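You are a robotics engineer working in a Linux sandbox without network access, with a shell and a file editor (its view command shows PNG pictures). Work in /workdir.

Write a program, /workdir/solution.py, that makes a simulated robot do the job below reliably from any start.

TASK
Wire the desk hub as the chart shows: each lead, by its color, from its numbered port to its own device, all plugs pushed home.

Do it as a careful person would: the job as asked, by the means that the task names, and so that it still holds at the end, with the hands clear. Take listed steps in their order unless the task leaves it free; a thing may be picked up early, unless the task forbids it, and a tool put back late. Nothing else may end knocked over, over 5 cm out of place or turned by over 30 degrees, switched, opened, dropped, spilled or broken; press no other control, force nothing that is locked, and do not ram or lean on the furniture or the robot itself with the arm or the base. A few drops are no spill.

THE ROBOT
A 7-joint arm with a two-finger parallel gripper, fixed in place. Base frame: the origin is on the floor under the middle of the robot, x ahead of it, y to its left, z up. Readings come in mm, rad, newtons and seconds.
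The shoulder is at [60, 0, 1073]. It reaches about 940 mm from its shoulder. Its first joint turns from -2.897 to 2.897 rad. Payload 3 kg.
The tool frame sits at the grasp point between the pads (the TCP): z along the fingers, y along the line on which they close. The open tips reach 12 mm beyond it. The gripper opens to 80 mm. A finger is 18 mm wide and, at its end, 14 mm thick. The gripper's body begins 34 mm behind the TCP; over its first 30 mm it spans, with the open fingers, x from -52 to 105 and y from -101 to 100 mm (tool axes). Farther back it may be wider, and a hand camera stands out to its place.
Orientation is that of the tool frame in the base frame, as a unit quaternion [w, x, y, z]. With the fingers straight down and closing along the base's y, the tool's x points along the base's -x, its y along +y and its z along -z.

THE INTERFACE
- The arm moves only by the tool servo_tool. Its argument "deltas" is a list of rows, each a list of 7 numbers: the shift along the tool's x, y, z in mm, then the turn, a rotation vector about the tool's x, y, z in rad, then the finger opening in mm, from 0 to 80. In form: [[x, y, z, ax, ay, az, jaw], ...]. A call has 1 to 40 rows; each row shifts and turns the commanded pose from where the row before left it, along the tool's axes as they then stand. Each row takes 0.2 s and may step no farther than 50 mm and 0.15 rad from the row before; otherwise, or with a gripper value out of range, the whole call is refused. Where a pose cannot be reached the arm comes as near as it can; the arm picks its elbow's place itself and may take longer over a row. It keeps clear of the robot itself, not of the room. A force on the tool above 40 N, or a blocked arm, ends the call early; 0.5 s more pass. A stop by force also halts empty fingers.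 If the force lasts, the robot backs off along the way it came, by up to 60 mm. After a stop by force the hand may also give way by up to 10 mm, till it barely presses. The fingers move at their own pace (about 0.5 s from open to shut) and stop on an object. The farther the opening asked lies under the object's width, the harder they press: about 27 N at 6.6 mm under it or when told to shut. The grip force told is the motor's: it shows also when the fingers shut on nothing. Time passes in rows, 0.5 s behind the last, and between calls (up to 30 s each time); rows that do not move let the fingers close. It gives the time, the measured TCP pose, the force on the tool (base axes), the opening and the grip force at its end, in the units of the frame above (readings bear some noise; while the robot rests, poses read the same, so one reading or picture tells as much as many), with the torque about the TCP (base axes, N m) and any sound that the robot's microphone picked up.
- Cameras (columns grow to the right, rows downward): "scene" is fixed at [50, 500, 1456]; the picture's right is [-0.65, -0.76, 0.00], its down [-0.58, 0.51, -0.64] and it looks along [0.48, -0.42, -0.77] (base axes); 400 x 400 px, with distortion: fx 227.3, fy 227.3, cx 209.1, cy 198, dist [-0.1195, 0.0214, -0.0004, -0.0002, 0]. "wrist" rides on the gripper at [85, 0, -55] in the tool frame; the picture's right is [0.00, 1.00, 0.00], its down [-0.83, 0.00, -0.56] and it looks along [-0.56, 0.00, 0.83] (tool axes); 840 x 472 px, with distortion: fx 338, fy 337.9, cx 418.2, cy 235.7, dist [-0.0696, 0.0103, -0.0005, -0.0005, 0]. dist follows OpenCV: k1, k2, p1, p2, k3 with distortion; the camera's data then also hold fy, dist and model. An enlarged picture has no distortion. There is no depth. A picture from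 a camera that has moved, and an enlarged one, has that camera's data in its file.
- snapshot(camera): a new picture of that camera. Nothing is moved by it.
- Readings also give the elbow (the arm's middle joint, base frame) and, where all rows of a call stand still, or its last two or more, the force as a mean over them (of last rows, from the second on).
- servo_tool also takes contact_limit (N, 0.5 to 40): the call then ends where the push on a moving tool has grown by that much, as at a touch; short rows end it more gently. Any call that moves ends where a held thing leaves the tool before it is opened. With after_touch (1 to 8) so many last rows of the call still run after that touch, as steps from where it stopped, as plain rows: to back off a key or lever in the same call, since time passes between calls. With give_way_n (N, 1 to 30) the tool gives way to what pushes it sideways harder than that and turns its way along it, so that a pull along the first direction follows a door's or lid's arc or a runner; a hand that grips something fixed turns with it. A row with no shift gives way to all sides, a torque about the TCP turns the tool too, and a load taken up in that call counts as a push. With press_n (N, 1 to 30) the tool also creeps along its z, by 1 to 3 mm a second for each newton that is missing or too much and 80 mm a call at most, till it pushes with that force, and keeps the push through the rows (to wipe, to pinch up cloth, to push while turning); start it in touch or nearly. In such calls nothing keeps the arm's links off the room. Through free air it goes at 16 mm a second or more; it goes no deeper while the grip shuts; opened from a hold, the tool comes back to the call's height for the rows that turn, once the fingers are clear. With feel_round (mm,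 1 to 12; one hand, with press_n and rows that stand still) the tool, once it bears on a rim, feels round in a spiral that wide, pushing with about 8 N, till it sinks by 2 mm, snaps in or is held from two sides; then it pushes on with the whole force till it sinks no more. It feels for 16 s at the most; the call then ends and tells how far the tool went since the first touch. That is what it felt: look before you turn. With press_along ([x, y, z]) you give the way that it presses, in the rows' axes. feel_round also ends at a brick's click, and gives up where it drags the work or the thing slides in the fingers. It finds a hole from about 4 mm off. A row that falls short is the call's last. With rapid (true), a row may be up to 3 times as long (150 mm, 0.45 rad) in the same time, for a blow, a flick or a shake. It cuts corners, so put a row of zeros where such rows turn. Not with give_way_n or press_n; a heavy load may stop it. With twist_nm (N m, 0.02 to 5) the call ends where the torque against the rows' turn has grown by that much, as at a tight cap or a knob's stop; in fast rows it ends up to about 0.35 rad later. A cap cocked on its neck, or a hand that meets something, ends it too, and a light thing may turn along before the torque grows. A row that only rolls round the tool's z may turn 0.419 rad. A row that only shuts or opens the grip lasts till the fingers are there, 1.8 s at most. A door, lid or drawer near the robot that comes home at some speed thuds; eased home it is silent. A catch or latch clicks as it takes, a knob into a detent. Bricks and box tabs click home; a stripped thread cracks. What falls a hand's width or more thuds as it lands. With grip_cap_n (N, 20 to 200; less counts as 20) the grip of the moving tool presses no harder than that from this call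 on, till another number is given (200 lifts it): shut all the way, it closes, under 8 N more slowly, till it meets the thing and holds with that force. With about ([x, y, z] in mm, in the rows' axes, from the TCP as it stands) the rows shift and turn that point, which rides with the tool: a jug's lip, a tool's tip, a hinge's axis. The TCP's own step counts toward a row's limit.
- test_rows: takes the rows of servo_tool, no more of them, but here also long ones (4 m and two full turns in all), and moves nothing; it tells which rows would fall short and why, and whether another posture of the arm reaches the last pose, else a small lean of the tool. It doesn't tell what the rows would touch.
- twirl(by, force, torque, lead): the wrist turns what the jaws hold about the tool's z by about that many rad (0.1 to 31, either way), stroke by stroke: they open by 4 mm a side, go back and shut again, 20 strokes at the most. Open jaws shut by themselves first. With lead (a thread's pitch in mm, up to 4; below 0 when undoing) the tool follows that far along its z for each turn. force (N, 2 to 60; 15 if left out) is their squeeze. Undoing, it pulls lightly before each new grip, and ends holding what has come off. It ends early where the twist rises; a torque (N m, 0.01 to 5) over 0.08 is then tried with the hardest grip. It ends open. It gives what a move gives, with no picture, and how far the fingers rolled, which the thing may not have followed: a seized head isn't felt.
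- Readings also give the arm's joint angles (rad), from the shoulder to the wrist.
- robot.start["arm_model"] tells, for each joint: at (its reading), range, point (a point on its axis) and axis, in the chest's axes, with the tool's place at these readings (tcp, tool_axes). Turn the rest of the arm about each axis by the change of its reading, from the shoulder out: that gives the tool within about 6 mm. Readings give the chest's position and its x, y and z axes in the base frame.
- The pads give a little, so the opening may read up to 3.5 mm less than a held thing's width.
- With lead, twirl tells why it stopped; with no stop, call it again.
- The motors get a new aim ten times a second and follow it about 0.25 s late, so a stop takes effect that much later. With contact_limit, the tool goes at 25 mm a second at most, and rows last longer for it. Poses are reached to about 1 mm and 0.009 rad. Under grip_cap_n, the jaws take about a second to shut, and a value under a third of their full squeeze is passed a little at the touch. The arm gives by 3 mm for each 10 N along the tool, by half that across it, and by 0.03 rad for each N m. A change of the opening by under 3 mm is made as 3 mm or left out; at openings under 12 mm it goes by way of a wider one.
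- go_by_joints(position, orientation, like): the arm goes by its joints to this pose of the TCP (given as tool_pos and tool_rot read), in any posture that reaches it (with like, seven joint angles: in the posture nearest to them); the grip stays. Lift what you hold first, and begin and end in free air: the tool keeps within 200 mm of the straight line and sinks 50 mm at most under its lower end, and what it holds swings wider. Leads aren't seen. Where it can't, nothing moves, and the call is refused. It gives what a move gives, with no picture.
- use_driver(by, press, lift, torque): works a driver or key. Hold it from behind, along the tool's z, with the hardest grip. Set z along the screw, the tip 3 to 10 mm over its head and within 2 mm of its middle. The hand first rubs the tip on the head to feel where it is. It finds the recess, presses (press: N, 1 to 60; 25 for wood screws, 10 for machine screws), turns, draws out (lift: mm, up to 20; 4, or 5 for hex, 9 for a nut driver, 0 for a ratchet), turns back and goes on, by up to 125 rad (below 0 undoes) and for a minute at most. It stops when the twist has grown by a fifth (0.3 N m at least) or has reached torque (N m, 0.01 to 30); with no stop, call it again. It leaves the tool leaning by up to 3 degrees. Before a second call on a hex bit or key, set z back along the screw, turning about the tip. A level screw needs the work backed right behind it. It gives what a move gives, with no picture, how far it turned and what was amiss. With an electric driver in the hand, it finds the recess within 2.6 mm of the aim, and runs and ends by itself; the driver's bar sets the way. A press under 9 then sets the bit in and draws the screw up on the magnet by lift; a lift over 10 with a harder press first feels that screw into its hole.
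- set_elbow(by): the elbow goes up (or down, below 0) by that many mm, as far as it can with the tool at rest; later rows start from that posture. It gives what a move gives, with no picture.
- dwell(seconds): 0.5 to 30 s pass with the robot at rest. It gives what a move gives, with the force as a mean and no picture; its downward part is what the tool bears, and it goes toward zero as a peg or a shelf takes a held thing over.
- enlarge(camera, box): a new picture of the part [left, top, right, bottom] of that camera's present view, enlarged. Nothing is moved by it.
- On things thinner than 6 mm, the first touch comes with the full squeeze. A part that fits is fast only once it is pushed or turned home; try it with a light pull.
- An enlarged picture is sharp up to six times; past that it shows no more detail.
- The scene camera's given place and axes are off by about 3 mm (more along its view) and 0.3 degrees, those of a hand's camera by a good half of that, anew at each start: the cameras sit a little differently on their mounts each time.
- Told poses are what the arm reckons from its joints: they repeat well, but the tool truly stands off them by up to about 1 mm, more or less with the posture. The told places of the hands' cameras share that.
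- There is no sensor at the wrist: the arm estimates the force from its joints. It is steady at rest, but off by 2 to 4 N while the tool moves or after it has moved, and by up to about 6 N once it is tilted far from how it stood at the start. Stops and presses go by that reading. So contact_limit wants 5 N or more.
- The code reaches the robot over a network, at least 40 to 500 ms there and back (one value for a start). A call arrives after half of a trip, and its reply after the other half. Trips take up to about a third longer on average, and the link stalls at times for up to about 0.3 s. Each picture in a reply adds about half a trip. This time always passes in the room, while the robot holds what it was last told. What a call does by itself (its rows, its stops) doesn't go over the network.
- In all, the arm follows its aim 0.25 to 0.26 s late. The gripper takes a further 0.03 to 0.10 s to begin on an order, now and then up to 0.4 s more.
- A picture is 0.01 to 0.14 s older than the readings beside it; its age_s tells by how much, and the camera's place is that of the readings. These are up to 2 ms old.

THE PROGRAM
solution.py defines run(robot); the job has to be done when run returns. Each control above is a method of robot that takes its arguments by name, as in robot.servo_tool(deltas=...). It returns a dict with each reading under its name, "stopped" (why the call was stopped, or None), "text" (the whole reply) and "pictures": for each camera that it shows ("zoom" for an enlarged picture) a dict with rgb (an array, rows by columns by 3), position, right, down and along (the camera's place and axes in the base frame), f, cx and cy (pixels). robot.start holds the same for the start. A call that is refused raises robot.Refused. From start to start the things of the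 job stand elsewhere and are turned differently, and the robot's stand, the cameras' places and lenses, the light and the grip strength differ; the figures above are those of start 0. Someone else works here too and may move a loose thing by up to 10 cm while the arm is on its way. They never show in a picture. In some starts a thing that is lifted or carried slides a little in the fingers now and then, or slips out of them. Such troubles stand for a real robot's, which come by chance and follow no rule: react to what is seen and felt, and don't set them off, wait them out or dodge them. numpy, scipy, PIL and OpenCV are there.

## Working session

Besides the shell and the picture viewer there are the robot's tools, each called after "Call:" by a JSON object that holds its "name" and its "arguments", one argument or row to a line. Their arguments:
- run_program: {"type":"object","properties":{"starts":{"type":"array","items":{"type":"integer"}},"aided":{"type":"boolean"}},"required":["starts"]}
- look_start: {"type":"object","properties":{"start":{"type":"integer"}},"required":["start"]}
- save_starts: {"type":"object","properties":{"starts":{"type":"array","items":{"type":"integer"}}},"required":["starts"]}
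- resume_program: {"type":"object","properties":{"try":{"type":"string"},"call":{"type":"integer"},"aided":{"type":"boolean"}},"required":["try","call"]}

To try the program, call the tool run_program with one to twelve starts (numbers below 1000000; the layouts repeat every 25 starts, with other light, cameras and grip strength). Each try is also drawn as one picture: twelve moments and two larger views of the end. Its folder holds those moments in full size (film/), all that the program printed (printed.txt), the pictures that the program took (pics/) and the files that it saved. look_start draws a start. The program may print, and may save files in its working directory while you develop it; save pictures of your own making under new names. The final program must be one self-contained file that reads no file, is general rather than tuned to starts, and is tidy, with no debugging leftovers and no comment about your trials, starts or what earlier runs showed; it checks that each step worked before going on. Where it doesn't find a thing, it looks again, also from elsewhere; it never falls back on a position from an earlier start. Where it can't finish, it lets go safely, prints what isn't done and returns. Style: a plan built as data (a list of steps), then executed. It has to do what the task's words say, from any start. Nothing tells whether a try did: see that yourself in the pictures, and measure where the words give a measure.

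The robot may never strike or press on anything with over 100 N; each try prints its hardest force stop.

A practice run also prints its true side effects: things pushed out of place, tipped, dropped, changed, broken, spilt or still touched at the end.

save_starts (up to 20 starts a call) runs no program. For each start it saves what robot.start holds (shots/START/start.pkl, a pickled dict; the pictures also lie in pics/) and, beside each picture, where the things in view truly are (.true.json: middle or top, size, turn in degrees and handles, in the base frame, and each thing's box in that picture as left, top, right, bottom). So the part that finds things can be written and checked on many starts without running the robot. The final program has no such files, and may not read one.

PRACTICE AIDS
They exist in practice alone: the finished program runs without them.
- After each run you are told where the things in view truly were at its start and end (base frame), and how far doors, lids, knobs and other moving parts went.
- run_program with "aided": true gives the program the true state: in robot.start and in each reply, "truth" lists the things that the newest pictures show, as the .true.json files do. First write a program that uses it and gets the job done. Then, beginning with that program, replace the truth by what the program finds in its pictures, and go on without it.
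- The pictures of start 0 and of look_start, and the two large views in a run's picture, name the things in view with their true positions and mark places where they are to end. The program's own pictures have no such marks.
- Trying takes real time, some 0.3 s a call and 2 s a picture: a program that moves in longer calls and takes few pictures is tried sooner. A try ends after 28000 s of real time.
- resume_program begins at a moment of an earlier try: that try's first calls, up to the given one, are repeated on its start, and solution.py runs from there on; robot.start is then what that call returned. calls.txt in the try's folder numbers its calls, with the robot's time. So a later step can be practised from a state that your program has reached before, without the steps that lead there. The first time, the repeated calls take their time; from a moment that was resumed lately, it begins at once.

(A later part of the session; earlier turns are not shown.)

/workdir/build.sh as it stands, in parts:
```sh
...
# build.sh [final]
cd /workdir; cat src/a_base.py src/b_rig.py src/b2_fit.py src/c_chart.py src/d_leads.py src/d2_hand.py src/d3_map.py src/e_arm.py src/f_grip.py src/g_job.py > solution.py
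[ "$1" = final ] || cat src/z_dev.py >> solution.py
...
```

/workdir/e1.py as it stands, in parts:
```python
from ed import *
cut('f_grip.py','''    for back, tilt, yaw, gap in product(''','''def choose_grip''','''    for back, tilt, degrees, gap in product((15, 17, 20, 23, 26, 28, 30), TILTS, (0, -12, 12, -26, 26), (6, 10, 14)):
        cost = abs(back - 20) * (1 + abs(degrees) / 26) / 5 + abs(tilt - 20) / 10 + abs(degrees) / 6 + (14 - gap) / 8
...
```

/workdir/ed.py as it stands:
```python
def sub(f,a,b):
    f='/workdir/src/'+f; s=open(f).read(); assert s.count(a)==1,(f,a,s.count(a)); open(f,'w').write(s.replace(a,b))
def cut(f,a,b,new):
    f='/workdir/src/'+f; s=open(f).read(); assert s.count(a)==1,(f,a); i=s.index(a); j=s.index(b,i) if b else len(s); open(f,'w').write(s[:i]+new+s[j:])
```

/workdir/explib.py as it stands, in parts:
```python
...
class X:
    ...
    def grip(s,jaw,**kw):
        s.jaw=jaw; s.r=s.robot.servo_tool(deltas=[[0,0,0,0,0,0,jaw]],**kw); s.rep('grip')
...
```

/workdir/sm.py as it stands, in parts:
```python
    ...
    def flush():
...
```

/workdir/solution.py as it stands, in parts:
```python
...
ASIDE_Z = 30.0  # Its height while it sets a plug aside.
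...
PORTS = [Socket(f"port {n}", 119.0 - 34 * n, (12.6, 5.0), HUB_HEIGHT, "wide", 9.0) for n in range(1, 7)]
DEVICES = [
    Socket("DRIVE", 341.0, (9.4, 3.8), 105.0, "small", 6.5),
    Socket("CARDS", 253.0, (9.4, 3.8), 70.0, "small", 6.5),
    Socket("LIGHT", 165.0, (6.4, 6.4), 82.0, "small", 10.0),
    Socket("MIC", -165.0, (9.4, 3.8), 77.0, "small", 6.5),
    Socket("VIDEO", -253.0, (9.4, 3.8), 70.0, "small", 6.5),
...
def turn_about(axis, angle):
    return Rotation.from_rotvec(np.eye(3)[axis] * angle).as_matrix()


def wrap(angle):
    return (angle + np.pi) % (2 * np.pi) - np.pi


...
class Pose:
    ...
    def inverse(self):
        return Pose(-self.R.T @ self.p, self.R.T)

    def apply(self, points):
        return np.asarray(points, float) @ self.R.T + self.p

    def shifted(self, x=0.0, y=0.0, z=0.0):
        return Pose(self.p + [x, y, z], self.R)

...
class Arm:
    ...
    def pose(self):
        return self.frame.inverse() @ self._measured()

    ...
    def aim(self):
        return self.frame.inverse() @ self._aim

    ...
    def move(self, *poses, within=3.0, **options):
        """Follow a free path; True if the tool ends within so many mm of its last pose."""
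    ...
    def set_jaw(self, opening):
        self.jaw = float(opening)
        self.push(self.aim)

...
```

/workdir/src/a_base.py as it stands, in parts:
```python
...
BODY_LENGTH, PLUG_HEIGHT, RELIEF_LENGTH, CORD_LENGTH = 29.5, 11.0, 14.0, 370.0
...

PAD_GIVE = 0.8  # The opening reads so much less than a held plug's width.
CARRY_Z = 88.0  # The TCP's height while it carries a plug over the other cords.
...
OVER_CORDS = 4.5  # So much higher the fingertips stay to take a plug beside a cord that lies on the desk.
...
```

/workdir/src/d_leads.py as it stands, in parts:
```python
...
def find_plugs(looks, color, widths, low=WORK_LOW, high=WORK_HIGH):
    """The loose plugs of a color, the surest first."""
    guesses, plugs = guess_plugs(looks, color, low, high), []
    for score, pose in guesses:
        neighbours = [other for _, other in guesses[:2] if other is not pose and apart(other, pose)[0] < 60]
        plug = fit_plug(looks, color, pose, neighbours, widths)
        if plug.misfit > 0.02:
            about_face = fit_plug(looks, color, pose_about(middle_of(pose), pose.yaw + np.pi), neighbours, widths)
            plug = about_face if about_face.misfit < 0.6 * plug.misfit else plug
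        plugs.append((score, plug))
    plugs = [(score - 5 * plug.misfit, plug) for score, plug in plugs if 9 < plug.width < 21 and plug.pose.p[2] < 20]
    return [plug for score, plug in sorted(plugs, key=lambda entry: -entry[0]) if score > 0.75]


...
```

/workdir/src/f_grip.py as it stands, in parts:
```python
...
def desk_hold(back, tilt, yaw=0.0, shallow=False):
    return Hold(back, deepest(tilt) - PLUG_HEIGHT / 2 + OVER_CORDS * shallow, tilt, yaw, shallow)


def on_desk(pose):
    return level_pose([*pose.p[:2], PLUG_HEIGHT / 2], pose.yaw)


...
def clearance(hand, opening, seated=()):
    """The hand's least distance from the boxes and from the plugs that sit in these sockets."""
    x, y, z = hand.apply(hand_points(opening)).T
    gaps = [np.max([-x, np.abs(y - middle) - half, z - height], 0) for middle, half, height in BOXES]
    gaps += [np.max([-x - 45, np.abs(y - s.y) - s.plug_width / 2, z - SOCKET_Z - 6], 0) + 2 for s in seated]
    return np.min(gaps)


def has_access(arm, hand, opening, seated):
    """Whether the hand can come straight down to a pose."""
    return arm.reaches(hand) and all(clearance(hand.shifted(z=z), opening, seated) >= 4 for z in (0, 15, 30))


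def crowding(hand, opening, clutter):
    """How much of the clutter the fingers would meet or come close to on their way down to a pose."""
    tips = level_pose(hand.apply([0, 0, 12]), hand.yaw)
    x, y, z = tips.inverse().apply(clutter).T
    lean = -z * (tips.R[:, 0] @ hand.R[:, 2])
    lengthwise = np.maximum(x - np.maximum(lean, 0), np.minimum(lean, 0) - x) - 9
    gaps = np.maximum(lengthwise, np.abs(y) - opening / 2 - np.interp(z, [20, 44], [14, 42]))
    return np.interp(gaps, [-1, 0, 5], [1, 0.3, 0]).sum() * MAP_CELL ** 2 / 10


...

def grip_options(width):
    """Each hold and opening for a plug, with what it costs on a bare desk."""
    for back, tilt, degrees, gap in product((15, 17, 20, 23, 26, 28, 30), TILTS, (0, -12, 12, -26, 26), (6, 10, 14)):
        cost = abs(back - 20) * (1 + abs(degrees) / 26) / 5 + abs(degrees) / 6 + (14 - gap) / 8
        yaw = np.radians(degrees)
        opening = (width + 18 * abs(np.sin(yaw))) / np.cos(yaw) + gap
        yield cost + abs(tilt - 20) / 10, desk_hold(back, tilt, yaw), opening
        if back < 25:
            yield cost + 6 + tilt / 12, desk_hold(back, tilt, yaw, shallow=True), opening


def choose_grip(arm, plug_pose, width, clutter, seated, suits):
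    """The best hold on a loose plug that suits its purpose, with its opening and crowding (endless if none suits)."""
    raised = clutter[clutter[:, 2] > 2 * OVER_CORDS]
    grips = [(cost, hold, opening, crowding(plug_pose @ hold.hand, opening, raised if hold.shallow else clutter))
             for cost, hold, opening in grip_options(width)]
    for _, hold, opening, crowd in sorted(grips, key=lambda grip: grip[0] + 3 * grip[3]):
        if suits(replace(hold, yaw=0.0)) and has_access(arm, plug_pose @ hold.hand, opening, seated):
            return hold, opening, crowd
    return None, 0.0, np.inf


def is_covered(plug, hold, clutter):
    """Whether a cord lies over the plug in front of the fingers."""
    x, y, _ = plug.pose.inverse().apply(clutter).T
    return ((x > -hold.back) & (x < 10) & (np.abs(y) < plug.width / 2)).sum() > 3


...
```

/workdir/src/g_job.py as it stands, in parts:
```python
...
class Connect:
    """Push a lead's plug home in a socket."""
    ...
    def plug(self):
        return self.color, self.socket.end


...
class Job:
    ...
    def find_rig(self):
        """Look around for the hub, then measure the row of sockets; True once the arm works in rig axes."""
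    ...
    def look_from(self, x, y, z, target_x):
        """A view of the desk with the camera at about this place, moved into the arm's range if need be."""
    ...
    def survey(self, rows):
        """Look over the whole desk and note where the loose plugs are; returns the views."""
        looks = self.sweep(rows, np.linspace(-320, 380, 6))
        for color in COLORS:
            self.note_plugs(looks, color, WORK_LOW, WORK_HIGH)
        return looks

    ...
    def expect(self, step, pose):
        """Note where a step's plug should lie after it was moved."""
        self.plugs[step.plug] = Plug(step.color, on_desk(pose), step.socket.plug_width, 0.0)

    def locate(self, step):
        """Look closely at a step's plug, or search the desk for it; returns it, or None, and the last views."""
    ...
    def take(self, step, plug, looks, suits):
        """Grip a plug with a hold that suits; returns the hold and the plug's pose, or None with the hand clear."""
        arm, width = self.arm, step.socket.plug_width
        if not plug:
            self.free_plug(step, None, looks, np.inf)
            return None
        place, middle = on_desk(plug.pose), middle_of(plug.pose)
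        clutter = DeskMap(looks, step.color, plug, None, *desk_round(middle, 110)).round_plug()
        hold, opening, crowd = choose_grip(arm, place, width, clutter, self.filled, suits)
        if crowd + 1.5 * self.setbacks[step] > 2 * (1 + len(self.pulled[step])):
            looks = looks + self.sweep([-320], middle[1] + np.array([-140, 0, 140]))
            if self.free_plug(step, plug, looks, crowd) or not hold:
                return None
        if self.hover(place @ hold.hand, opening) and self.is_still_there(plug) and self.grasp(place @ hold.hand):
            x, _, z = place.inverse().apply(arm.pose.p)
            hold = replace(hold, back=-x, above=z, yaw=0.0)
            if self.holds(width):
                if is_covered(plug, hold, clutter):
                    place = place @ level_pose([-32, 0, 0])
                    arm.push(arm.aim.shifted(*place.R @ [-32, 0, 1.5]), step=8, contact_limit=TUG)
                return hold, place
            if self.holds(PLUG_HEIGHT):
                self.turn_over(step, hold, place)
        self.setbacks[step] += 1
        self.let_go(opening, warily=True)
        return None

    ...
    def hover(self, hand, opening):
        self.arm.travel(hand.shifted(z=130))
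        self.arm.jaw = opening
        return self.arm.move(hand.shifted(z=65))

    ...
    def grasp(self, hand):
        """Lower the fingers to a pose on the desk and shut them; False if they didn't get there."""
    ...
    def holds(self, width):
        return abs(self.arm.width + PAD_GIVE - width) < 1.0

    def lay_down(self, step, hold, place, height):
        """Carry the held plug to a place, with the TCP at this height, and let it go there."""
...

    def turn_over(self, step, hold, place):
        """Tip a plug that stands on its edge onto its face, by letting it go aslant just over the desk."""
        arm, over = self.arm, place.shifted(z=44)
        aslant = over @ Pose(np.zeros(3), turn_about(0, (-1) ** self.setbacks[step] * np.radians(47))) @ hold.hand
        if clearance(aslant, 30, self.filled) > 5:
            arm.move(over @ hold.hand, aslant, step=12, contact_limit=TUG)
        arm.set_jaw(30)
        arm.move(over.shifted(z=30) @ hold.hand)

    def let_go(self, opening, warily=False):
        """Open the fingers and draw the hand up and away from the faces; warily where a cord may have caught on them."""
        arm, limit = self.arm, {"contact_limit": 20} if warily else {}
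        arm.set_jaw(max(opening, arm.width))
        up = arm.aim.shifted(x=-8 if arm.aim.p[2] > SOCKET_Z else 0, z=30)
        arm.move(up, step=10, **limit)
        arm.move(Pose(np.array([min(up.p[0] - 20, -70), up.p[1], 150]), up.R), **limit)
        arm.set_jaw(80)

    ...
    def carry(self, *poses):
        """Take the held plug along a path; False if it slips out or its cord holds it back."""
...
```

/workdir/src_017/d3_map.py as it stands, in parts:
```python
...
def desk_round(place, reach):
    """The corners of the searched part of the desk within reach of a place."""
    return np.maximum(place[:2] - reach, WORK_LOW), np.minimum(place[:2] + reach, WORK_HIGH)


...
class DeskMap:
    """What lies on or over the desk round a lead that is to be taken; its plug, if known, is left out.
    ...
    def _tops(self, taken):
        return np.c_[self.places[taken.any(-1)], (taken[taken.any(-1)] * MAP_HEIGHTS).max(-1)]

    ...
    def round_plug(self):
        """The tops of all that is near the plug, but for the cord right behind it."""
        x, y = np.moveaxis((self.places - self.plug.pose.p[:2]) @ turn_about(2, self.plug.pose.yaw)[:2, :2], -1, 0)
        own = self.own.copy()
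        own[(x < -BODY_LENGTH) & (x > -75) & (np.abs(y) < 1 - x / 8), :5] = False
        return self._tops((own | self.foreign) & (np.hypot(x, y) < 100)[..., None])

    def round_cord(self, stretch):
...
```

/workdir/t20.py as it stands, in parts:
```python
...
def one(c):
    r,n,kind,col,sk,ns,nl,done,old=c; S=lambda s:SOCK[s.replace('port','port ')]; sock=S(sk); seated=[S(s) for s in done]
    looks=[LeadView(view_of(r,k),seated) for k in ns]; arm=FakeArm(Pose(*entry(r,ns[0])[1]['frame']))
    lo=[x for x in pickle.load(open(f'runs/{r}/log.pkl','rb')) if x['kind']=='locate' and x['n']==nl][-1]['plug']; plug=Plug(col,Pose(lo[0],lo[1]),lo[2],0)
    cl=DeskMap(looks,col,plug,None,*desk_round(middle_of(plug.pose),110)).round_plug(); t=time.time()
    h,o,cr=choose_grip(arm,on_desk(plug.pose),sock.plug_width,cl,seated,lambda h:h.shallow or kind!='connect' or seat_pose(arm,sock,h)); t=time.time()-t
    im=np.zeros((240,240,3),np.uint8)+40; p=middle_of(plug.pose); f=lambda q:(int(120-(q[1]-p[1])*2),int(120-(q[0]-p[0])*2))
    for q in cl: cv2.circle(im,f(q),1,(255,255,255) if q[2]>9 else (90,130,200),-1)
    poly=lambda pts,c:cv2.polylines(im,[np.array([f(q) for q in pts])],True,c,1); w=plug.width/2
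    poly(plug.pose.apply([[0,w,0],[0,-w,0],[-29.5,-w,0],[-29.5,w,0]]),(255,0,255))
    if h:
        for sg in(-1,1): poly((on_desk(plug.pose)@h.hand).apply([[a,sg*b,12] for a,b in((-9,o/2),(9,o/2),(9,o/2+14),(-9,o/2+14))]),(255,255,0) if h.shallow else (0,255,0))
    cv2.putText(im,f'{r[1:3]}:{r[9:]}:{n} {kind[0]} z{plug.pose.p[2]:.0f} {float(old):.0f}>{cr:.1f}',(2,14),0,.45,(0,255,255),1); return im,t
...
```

```bash
cd /workdir && cat > /tmp/e.py <<'EOF'
import sys; sys.path.insert(0,'/workdir')
from ed import *
sub('d3_map.py','''        """The tops of all that is near the plug, but for the cord right behind it."""''','''        """The tops of all that is near the plug, but for the cord right behind it, and of its bulky parts alone."""''')
sub('d3_map.py','''        return self._tops((own | self.foreign) & (np.hypot(x, y) < 100)[..., None])
''','''        taken = (own | self.foreign) & (np.hypot(x, y) < 100)[..., None]
        bulky = ndimage.binary_opening(taken[..., 1:3].all(-1), np.ones((4, 4)))
        return self._tops(taken), self._tops(taken & bulky[..., None])
''')
cut('f_grip.py','def choose_grip(','def is_covered','''def choose_grip(arm, plug_pose, width, clutter, bulky, seated, suits):
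    """The best hold on a loose plug that suits its purpose, with its opening and crowding (endless if none suits)."""
    raised = clutter[clutter[:, 2] > 2 * OVER_CORDS]

    def crowd_of(hold, opening):
        hand = plug_pose @ hold.hand
        if not hold.shallow:
            return crowding(hand, opening, clutter) + crowding(hand, opening, bulky)
        between_fingers = crowding(hand, opening - 2 * FINGER_THICKNESS, raised)
        return 0.1 * crowding(hand, opening, raised) + 0.4 * between_fingers + 2 * crowding(hand, opening, bulky)

    grips = [(cost, hold, opening, crowd_of(hold, opening)) for cost, hold, opening in grip_options(width)]
    for _, hold, opening, crowd in sorted(grips, key=lambda grip: grip[0] + 3 * grip[3]):
        if suits(replace(hold, yaw=0.0)) and has_access(arm, plug_pose @ hold.hand, opening, seated):
            return hold, opening, crowd
    return None, 0.0, np.inf


''')
sub('f_grip.py','np.interp(z, [20, 44], [14, 42]))','np.interp(z, [20, 44], [FINGER_THICKNESS, 42]))')
sub('a_base.py','PAD_GIVE = 0.8','FINGER_THICKNESS = 14.0\nPAD_GIVE = 0.8')
sub('g_job.py','''        clutter = DeskMap(looks, step.color, plug, None, *desk_round(middle, 110)).round_plug()
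        hold, opening, crowd = choose_grip(arm, place, width, clutter, self.filled, suits)
''','''        clutter, bulky = DeskMap(looks, step.color, plug, None, *desk_round(middle, 110)).round_plug()
        hold, opening, crowd = choose_grip(arm, place, width, clutter, bulky, self.filled, suits)
''')
sub('d_leads.py','if plug.misfit > 0.02:','if plug.misfit > 0.015:')
sub('d_leads.py','about_face.misfit < 0.6 *','about_face.misfit < 0.75 *')
EOF
python3 /tmp/e.py; sed -i 's/cl=DeskMap/cl,bu=DeskMap/; s/plug_width,cl,seated/plug_width,cl,bu,seated/; s/^    poly=lambda/    for q in bu: cv2.circle(im,f(q),1,(255,90,90),-1)\n    poly=lambda/' t20.py; python3 t20.py 015 017
```

```text
60 0.762880802154541
```

View /workdir/view/a.png

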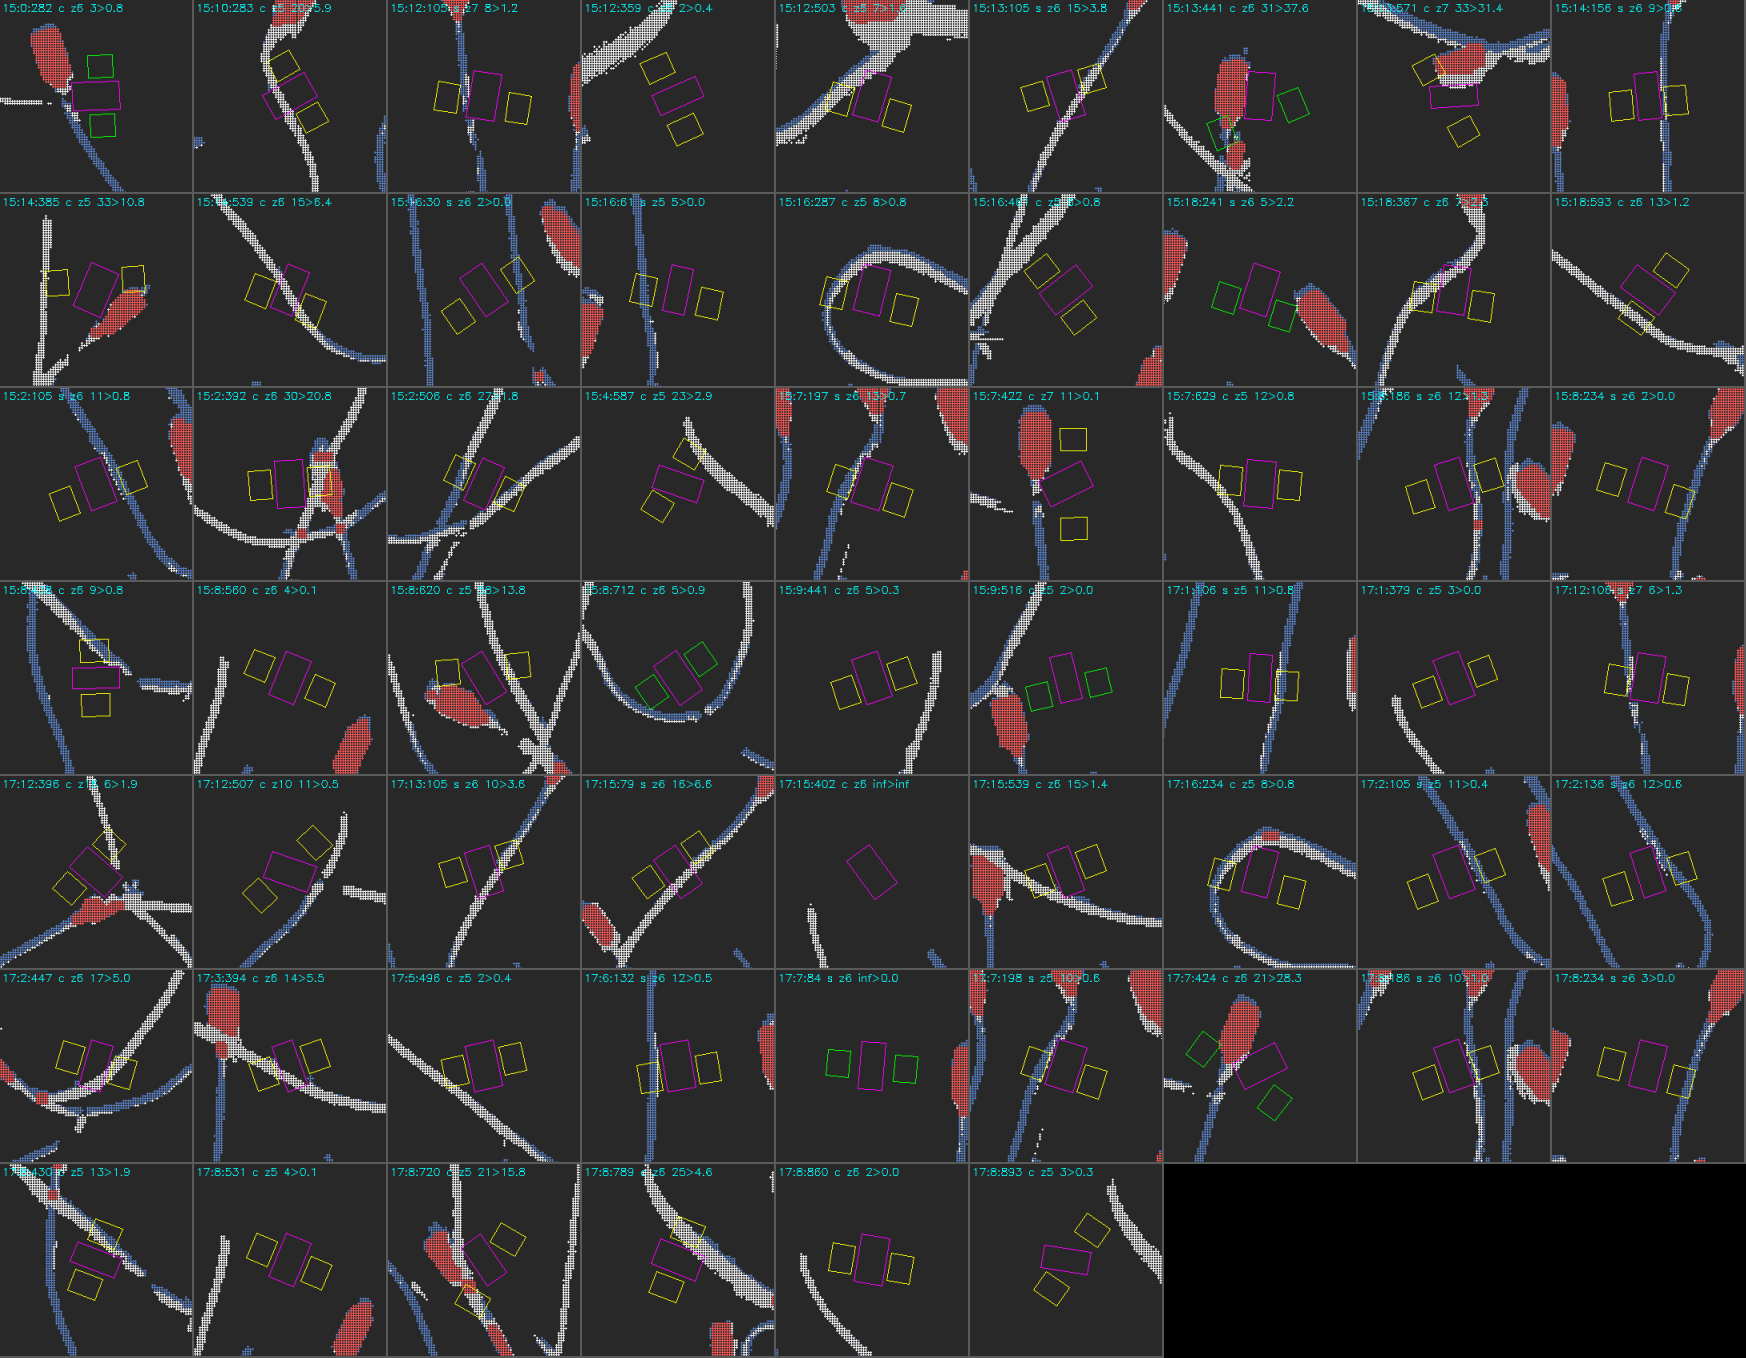

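```bash
cd /workdir && cat > /tmp/e.py <<'EOF'
import sys; sys.path.insert(0,'/workdir')
from ed import *
sub('f_grip.py','def grip_options(width):','def grip_options(width, shallow_cost):')
sub('f_grip.py','yield cost + 6 + tilt / 12,','yield cost + shallow_cost + tilt / 12,')
sub('f_grip.py','''def choose_grip(arm, plug_pose, width, clutter, bulky, seated, suits):
    """The best hold on a loose plug that suits its purpose, with its opening and crowding (endless if none suits)."""''','''def choose_grip(arm, plug_pose, options, clutter, bulky, seated, suits):
    """The best option whose hold suits its purpose: the hold, its opening and its crowding (endless if none suits)."""''')
sub('f_grip.py','for cost, hold, opening in grip_options(width)]','for cost, hold, opening in options]')
sub('g_job.py','''        hold, opening, crowd = choose_grip(arm, place, width, clutter, bulky, self.filled, suits)
        if crowd + 1.5 * self.setbacks[step] > 2 * (1 + len(self.pulled[step])):''','''        options = grip_options(width, shallow_cost=0 if self.setbacks[step] == 1 else 8)
        hold, opening, crowd = choose_grip(arm, place, options, clutter, bulky, self.filled, suits)
        if crowd + 1.5 * self.setbacks[step] > 3 + 2 * len(self.pulled[step]):''')
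sub('g_job.py','''            if self.holds(width):
                if is_covered''','''            if self.holds(width):
                self.setbacks[step] = 0
                if is_covered''')
EOF
python3 /tmp/e.py
cat > exp9.py <<'EOF'
def run(robot):
    out=open('log.txt','w'); np.set_printoptions(precision=1,suppress=True)
    def P(*a): print(*a,file=out); out.flush()
    job=Job(robot); arm=job.arm; job.find_rig(); job.survey([-255])
    def truth(key,m):
        job.look_from(m[0]-100,m[1],230,m[0])
        for t in robot.snapshot(camera='wrist')['truth']:
            if t['name']==f'{key[0]} {key[1]} plug': return arm.frame.inverse().apply(t['centre']),round(np.degrees(wrap(np.radians(t['yaw']+90)-arm.frame.yaw))),t['tilt']
    keys=[k for k in job.plugs if job.plugs[k].pose.p[0]<-55 and abs(job.plugs[k].pose.p[1])<300][:6]
    for i,key in enumerate(keys):
        step=Connect(key[0],PORTS[0] if key[1]=='wide' else DEVICES[1]); plug,looks=job.locate(step)
        if not plug: continue
        place=on_desk(plug.pose); hold=desk_hold(17,(4,14,29)[i%3],shallow=True); hand=place@hold.hand
        if not has_access(arm,hand,28,()): continue
        ok=job.hover(hand,step.socket.plug_width+10) and job.grasp(hand); w=arm.width; z=arm.pose.p[2]-hand.p[2]
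        c=job.carry(arm.aim.shifted(z=100),arm.aim.shifted(z=100,x=-40))
        P(key,'tilt',hold.tilt,ok,'dz %.1f'%z,w,'carried',c,arm.width)
        if arm.width<9: job.let_go(20); continue
        held=arm.aim@hold.hand.inverse(); roll=(0,70,-70)[i%3] if hold.tilt<20 else 0
        roll=(75,0,-75,0,75,-75)[i]
        goal=held@Pose(np.zeros(3),turn_about(0,np.radians(roll)))@hold.hand
        if roll and clearance(goal,80)>15: arm.move(goal.shifted(z=15),step=15,contact_limit=9)
        arm.set_jaw(50); arm.move(Pose(held.p+[-20,0,60],hand.R)); arm.set_jaw(80); job.expect(step,held)
        a=truth(key,held.p); P('   dropped, roll',roll,a)
        for n in range(3):
            if not a or abs(a[2]-90)>5 or a[0][2]<(7.0 if key[1]=='wide' else 6.0): break
            plug,looks=job.locate(step); P('   located',plug and (plug.pose.p,round(np.degrees(plug.pose.yaw)),round(plug.width,1),round(plug.misfit,3)))
            if not plug: break
            r=job.take(step,plug,looks,lambda h:not h.shallow); P('   take',r and arm.width)
            if r: job.lay_down(step,r[0],r[1],ASIDE_Z)
            a=truth(key,plug.pose.p); P('   now',a)
EOF
./build.sh final; cat exp9.py >> solution.py
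```

```text
1612 solution.py
```

Call:
{"name": "run_program", "arguments": {
  "starts": [2,8,3],
  "aided": true
}}

```text
start 2: the program ran to its end; ended at 168 s after 108 calls; force stops 0; side effects: none; picture: runs/021_start2/film.png
truly, at the start (base frame, mm): red lead middle [506.0, 181.0, 742.0]; red wide plug middle [606.0, 253.0, 745.0], turned -40.0 degrees; red small plug middle [559.0, 291.0, 745.0], turned -40.0 degrees; yellow lead middle [334.0, 457.0, 742.0]; yellow wide plug middle [443.0, 515.0, 745.0], turned -48.0 degrees; yellow small plug middle [402.0, 559.0, 745.0], turned -48.0 degrees; white lead middle [406.0, 345.0, 742.0]; white wide plug middle [526.0, 376.0, 745.0], turned -61.0 degrees; white small plug middle [498.0, 429.0, 745.0], turned -61.0 degrees; green lead middle [700.0, -129.0, 743.0]; green wide plug middle [723.0, -8.0, 745.0], turned -24.0 degrees; green small plug middle [777.0, -35.0, 746.0], turned -26.0 degrees; orange lead middle [632.0, 158.0, 742.0]; orange wide plug middle [696.0, 263.0, 745.0], turned -45.0 degrees; orange small plug middle [738.0, 220.0, 745.0], turned -45.0 degrees; blue lead middle [764.0, -20.0, 742.0]
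truly, at the end (base frame, mm): red lead middle [485.0, 179.0, 742.0]; red wide plug middle [586.0, 256.0, 745.0], turned -38.0 degrees; red small plug middle [536.0, 285.0, 745.0], turned -44.0 degrees; yellow lead middle [334.0, 457.0, 742.0]; yellow wide plug middle [443.0, 515.0, 745.0], turned -48.0 degrees; yellow small plug middle [402.0, 559.0, 745.0], turned -48.0 degrees; white lead middle [406.0, 345.0, 742.0]; white wide plug middle [526.0, 376.0, 745.0], turned -61.0 degrees; white small plug middle [498.0, 429.0, 745.0], turned -61.0 degrees; green lead middle [694.0, -132.0, 743.0]; green wide plug middle [702.0, -10.0, 745.0], turned -21.0 degrees; green small plug middle [776.0, -35.0, 745.0], turned -27.0 degrees; orange lead middle [632.0, 158.0, 742.0]; orange wide plug middle [696.0, 263.0, 745.0], turned -45.0 degrees; orange small plug middle [738.0, 220.0, 745.0], turned -45.0 degrees; blue lead middle [755.0, -20.0, 742.0]

start 8: the program ran to its end; ended at 248 s after 178 calls; force stops 0; side effects: none; picture: runs/021_start8/film.png
truly, at the start (base frame, mm): red lead middle [205.0, -377.0, 744.0]; red wide plug middle [250.0, -484.0, 745.0], turned -149.0 degrees; red small plug middle [301.0, -452.0, 745.0], turned -149.0 degrees; yellow lead middle [417.0, -214.0, 742.0]; yellow wide plug middle [455.0, -332.0, 745.0], turned -148.0 degrees; yellow small plug middle [505.0, -299.0, 745.0], turned -148.0 degrees; white lead middle [110.0, -354.0, 742.0]; white wide plug middle [212.0, -424.0, 745.0], turned -111.0 degrees; white small plug middle [233.0, -368.0, 745.0], turned -111.0 degrees; orange lead middle [161.0, -473.0, 742.0]; orange wide plug middle [252.0, -562.0, 745.0], turned -158.0 degrees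; blue lead middle [56.0, -591.0, 744.0]; wiring chart middle [437.0, -672.0, 912.0], turned -129.0 degrees
truly, at the end (base frame, mm): red lead middle [181.0, -346.0, 746.0]; red wide plug middle [204.0, -447.0, 748.0], turned -153.0 degrees; red small plug middle [282.0, -440.0, 745.0], turned -143.0 degrees; yellow lead middle [417.0, -214.0, 742.0]; yellow wide plug middle [455.0, -332.0, 745.0], turned -148.0 degrees; yellow small plug middle [505.0, -299.0, 745.0], turned -148.0 degrees; white lead middle [104.0, -346.0, 744.0]; white wide plug middle [195.0, -414.0, 746.0], turned -97.0 degrees; white small plug middle [242.0, -341.0, 747.0], turned -98.0 degrees; green lead middle [3.0, -642.0, 742.0]; green wide plug middle [67.0, -747.0, 745.0], turned -162.0 degrees; orange lead middle [161.0, -473.0, 742.0]; orange wide plug middle [252.0, -562.0, 745.0], turned -158.0 degrees; orange small plug middle [196.0, -583.0, 745.0], turned -158.0 degrees; blue lead middle [56.0, -591.0, 744.0]; blue wide plug middle [175.0, -627.0, 745.0], turned -121.0 degrees

start 3: the program ran to its end; ended at 228 s after 144 calls; force stops 0; side effects: none; picture: runs/021_start3/film.png
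truly, at the start (base frame, mm): red lead middle [180.0, 414.0, 743.0]; red wide plug middle [238.0, 527.0, 745.0], turned -19.0 degrees; red small plug middle [181.0, 530.0, 745.0], turned -17.0 degrees; yellow lead middle [-22.0, 460.0, 742.0]; yellow wide plug middle [12.0, 579.0, 745.0], turned -2.0 degrees; yellow small plug middle [-48.0, 580.0, 745.0], turned -2.0 degrees; white lead middle [109.0, 437.0, 742.0]; white wide plug middle [112.0, 562.0, 745.0], turned 11.0 degrees; white small plug middle [54.0, 547.0, 745.0], turned 13.0 degrees; green lead middle [608.0, 419.0, 742.0]; green wide plug middle [539.0, 521.0, 745.0], turned 20.0 degrees; green small plug middle [596.0, 540.0, 745.0], turned 20.0 degrees; orange lead middle [323.0, 395.0, 742.0]; orange wide plug middle [281.0, 511.0, 745.0], turned 6.0 degrees; orange small plug middle [341.0, 516.0, 745.0], turned 6.0 degrees; blue lead middle [422.0, 483.0, 742.0]
truly, at the end (base frame, mm): red lead middle [182.0, 400.0, 743.0]; red wide plug middle [242.0, 510.0, 745.0], turned -13.0 degrees; red small plug middle [171.0, 523.0, 745.0], turned -11.0 degrees; yellow lead middle [-23.0, 455.0, 742.0]; yellow wide plug middle [4.0, 569.0, 745.0], turned 5.0 degrees; yellow small plug middle [-48.0, 580.0, 745.0], turned -2.0 degrees; white lead middle [109.0, 437.0, 742.0]; white wide plug middle [112.0, 562.0, 745.0], turned 11.0 degrees; white small plug middle [54.0, 547.0, 745.0], turned 13.0 degrees; green lead middle [604.0, 420.0, 742.0]; green wide plug middle [538.0, 526.0, 745.0], turned 18.0 degrees; green small plug middle [596.0, 540.0, 745.0], turned 20.0 degrees; orange lead middle [334.0, 382.0, 742.0]; orange wide plug middle [283.0, 502.0, 745.0], turned 9.0 degrees; orange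 small plug middle [341.0, 496.0, 745.0], turned 19.0 degrees; blue lead middle [422.0, 483.0, 742.0]
```

```bash
cd /workdir && for r in runs/021*; do echo == $r; cut -c1-200 $r/log.txt; done
```

```text
== runs/021_start2
('red', 'wide') tilt 4 True dz -0.1 15.9 carried True 15.9
   dropped, roll 75 (array([-110.1,   26.1,    4.7]), 14, 90)
('red', 'small') tilt 14 True dz 1.0 12.9 carried True 12.9
   dropped, roll 0 (array([-125.6,   82.7,    4.7]), 1, 90)
('green', 'wide') tilt 29 True dz 0.5 15.6 carried True 15.6
   dropped, roll -75 (array([-217. , -243.3,    4.7]), 24, 90)
('blue', 'wide') tilt 4 True dz 0.6 15.9 carried True 15.9
   dropped, roll 0 None
== runs/021_start3
('red', 'wide') tilt 4 True dz 0.1 15.6 carried True 15.6
   dropped, roll 75 (array([-145.8,   18.7,    5. ]), -11, 90)
('red', 'small') tilt 14 True dz -0.1 12.6 carried True 12.6
   dropped, roll 0 (array([-132.9,   89.8,    5. ]), -11, 90)
('orange', 'wide') tilt 29 True dz -0.6 15.9 carried True 15.9
   dropped, roll -75 (array([-153.8,  -21.3,    5. ]), 3, 90)
('orange', 'small') tilt 4 True dz -0.4 12.6 carried True 12.6
   dropped, roll 0 (array([-159.8,  -80.3,    5. ]), 19, 90)
('yellow', 'wide') tilt 14 True dz 0.3 15.6 carried True 15.6
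   dropped, roll 75 (array([-87. , 256.8,   5. ]), 5, 90)
('green', 'wide') tilt 29 True dz -0.2 15.9 carried False 0.0
== runs/021_start8
('red', 'wide') tilt 4 True dz -0.8 15.8 carried True 15.8
   dropped, roll 75 (array([-106.1,   53.6,    7.7]), -5, 80)
('red', 'small') tilt 14 True dz 0.7 13.0 carried True 13.0
   dropped, roll 0 (array([-104. ,  105.3,    4.7]), -23, 90)
('white', 'wide') tilt 29 True dz 0.3 16.0 carried True 15.8
   dropped, roll -75 (array([-174.7,   55.8,    5.7]), 38, 89)
('white', 'small') tilt 4 True dz 0.0 13.0 carried True 13.0
   dropped, roll 0 (array([-191. ,  145.6,    6.7]), 33, 86)
   located (array([-178.4,  153.4,    6.1]), 33, np.float64(14.0), np.float64(0.005))
   take 13.4
   now (array([-191. ,  144.2,    6.7]), 35, 86)
   located (array([-178.6,  152.4,    6. ]), 34, np.float64(13.9), np.float64(0.004))
   take 13.4
   now (array([-192.4,  141.3,    6.7]), 36, 86)
   located (array([-180.3,  149.8,    5.9]), 35, np.float64(13.8), np.float64(0.004))
   take 13.4
   now (array([-193.1,  140.6,    6.7]), 37, 86)
```

```bash
cd /workdir && cat > /tmp/e.py <<'EOF'
import sys; sys.path.insert(0,'/workdir')
from ed import *
cut('g_job.py','    def turn_over(self','    def let_go(','')
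sub('g_job.py','''            if self.holds(PLUG_HEIGHT):
                self.turn_over(step, hold, place)
''','')
sub('g_job.py','PAD_GIVE - width) < 1.0','PAD_GIVE - width) < 1.25')
sub('a_base.py','PAD_GIVE = 0.8','PAD_GIVE = 1.0')
EOF
python3 /tmp/e.py; sed -n '/    def take(/,/    def free_plug/p' src/g_job.py; ./build.sh; rm -rf src_022; cp -r src src_022
```

```text
    def take(self, step, plug, looks, suits):
        """Grip a plug with a hold that suits; returns the hold and the plug's pose, or None with the hand clear."""
        arm, width = self.arm, step.socket.plug_width
        if not plug:
            self.free_plug(step, None, looks, np.inf)
            return None
        place, middle = on_desk(plug.pose), middle_of(plug.pose)
        clutter, bulky = DeskMap(looks, step.color, plug, None, *desk_round(middle, 110)).round_plug()
        options = grip_options(width, shallow_cost=0 if self.setbacks[step] == 1 else 8)
        hold, opening, crowd = choose_grip(arm, place, options, clutter, bulky, self.filled, suits)
        if crowd + 1.5 * self.setbacks[step] > 3 + 2 * len(self.pulled[step]):
            looks = looks + self.sweep([-320], middle[1] + np.array([-140, 0, 140]))
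            if self.free_plug(step, plug, looks, crowd) or not hold:
                return None
        if self.hover(place @ hold.hand, opening) and self.is_still_there(plug) and self.grasp(place @ hold.hand):
            x, _, z = place.inverse().apply(arm.pose.p)
            hold = replace(hold, back=-x, above=z, yaw=0.0)
            if self.holds(width):
                self.setbacks[step] = 0
                if is_covered(plug, hold, clutter):
                    place = place @ level_pose([-32, 0, 0])
                    arm.push(arm.aim.shifted(*place.R @ [-32, 0, 1.5]), step=8, contact_limit=TUG)
                return hold, place
        self.setbacks[step] += 1
        self.let_go(opening, warily=True)
        return None

    def free_plug(self, step, plug, looks, crowd):
1714 solution.py
```

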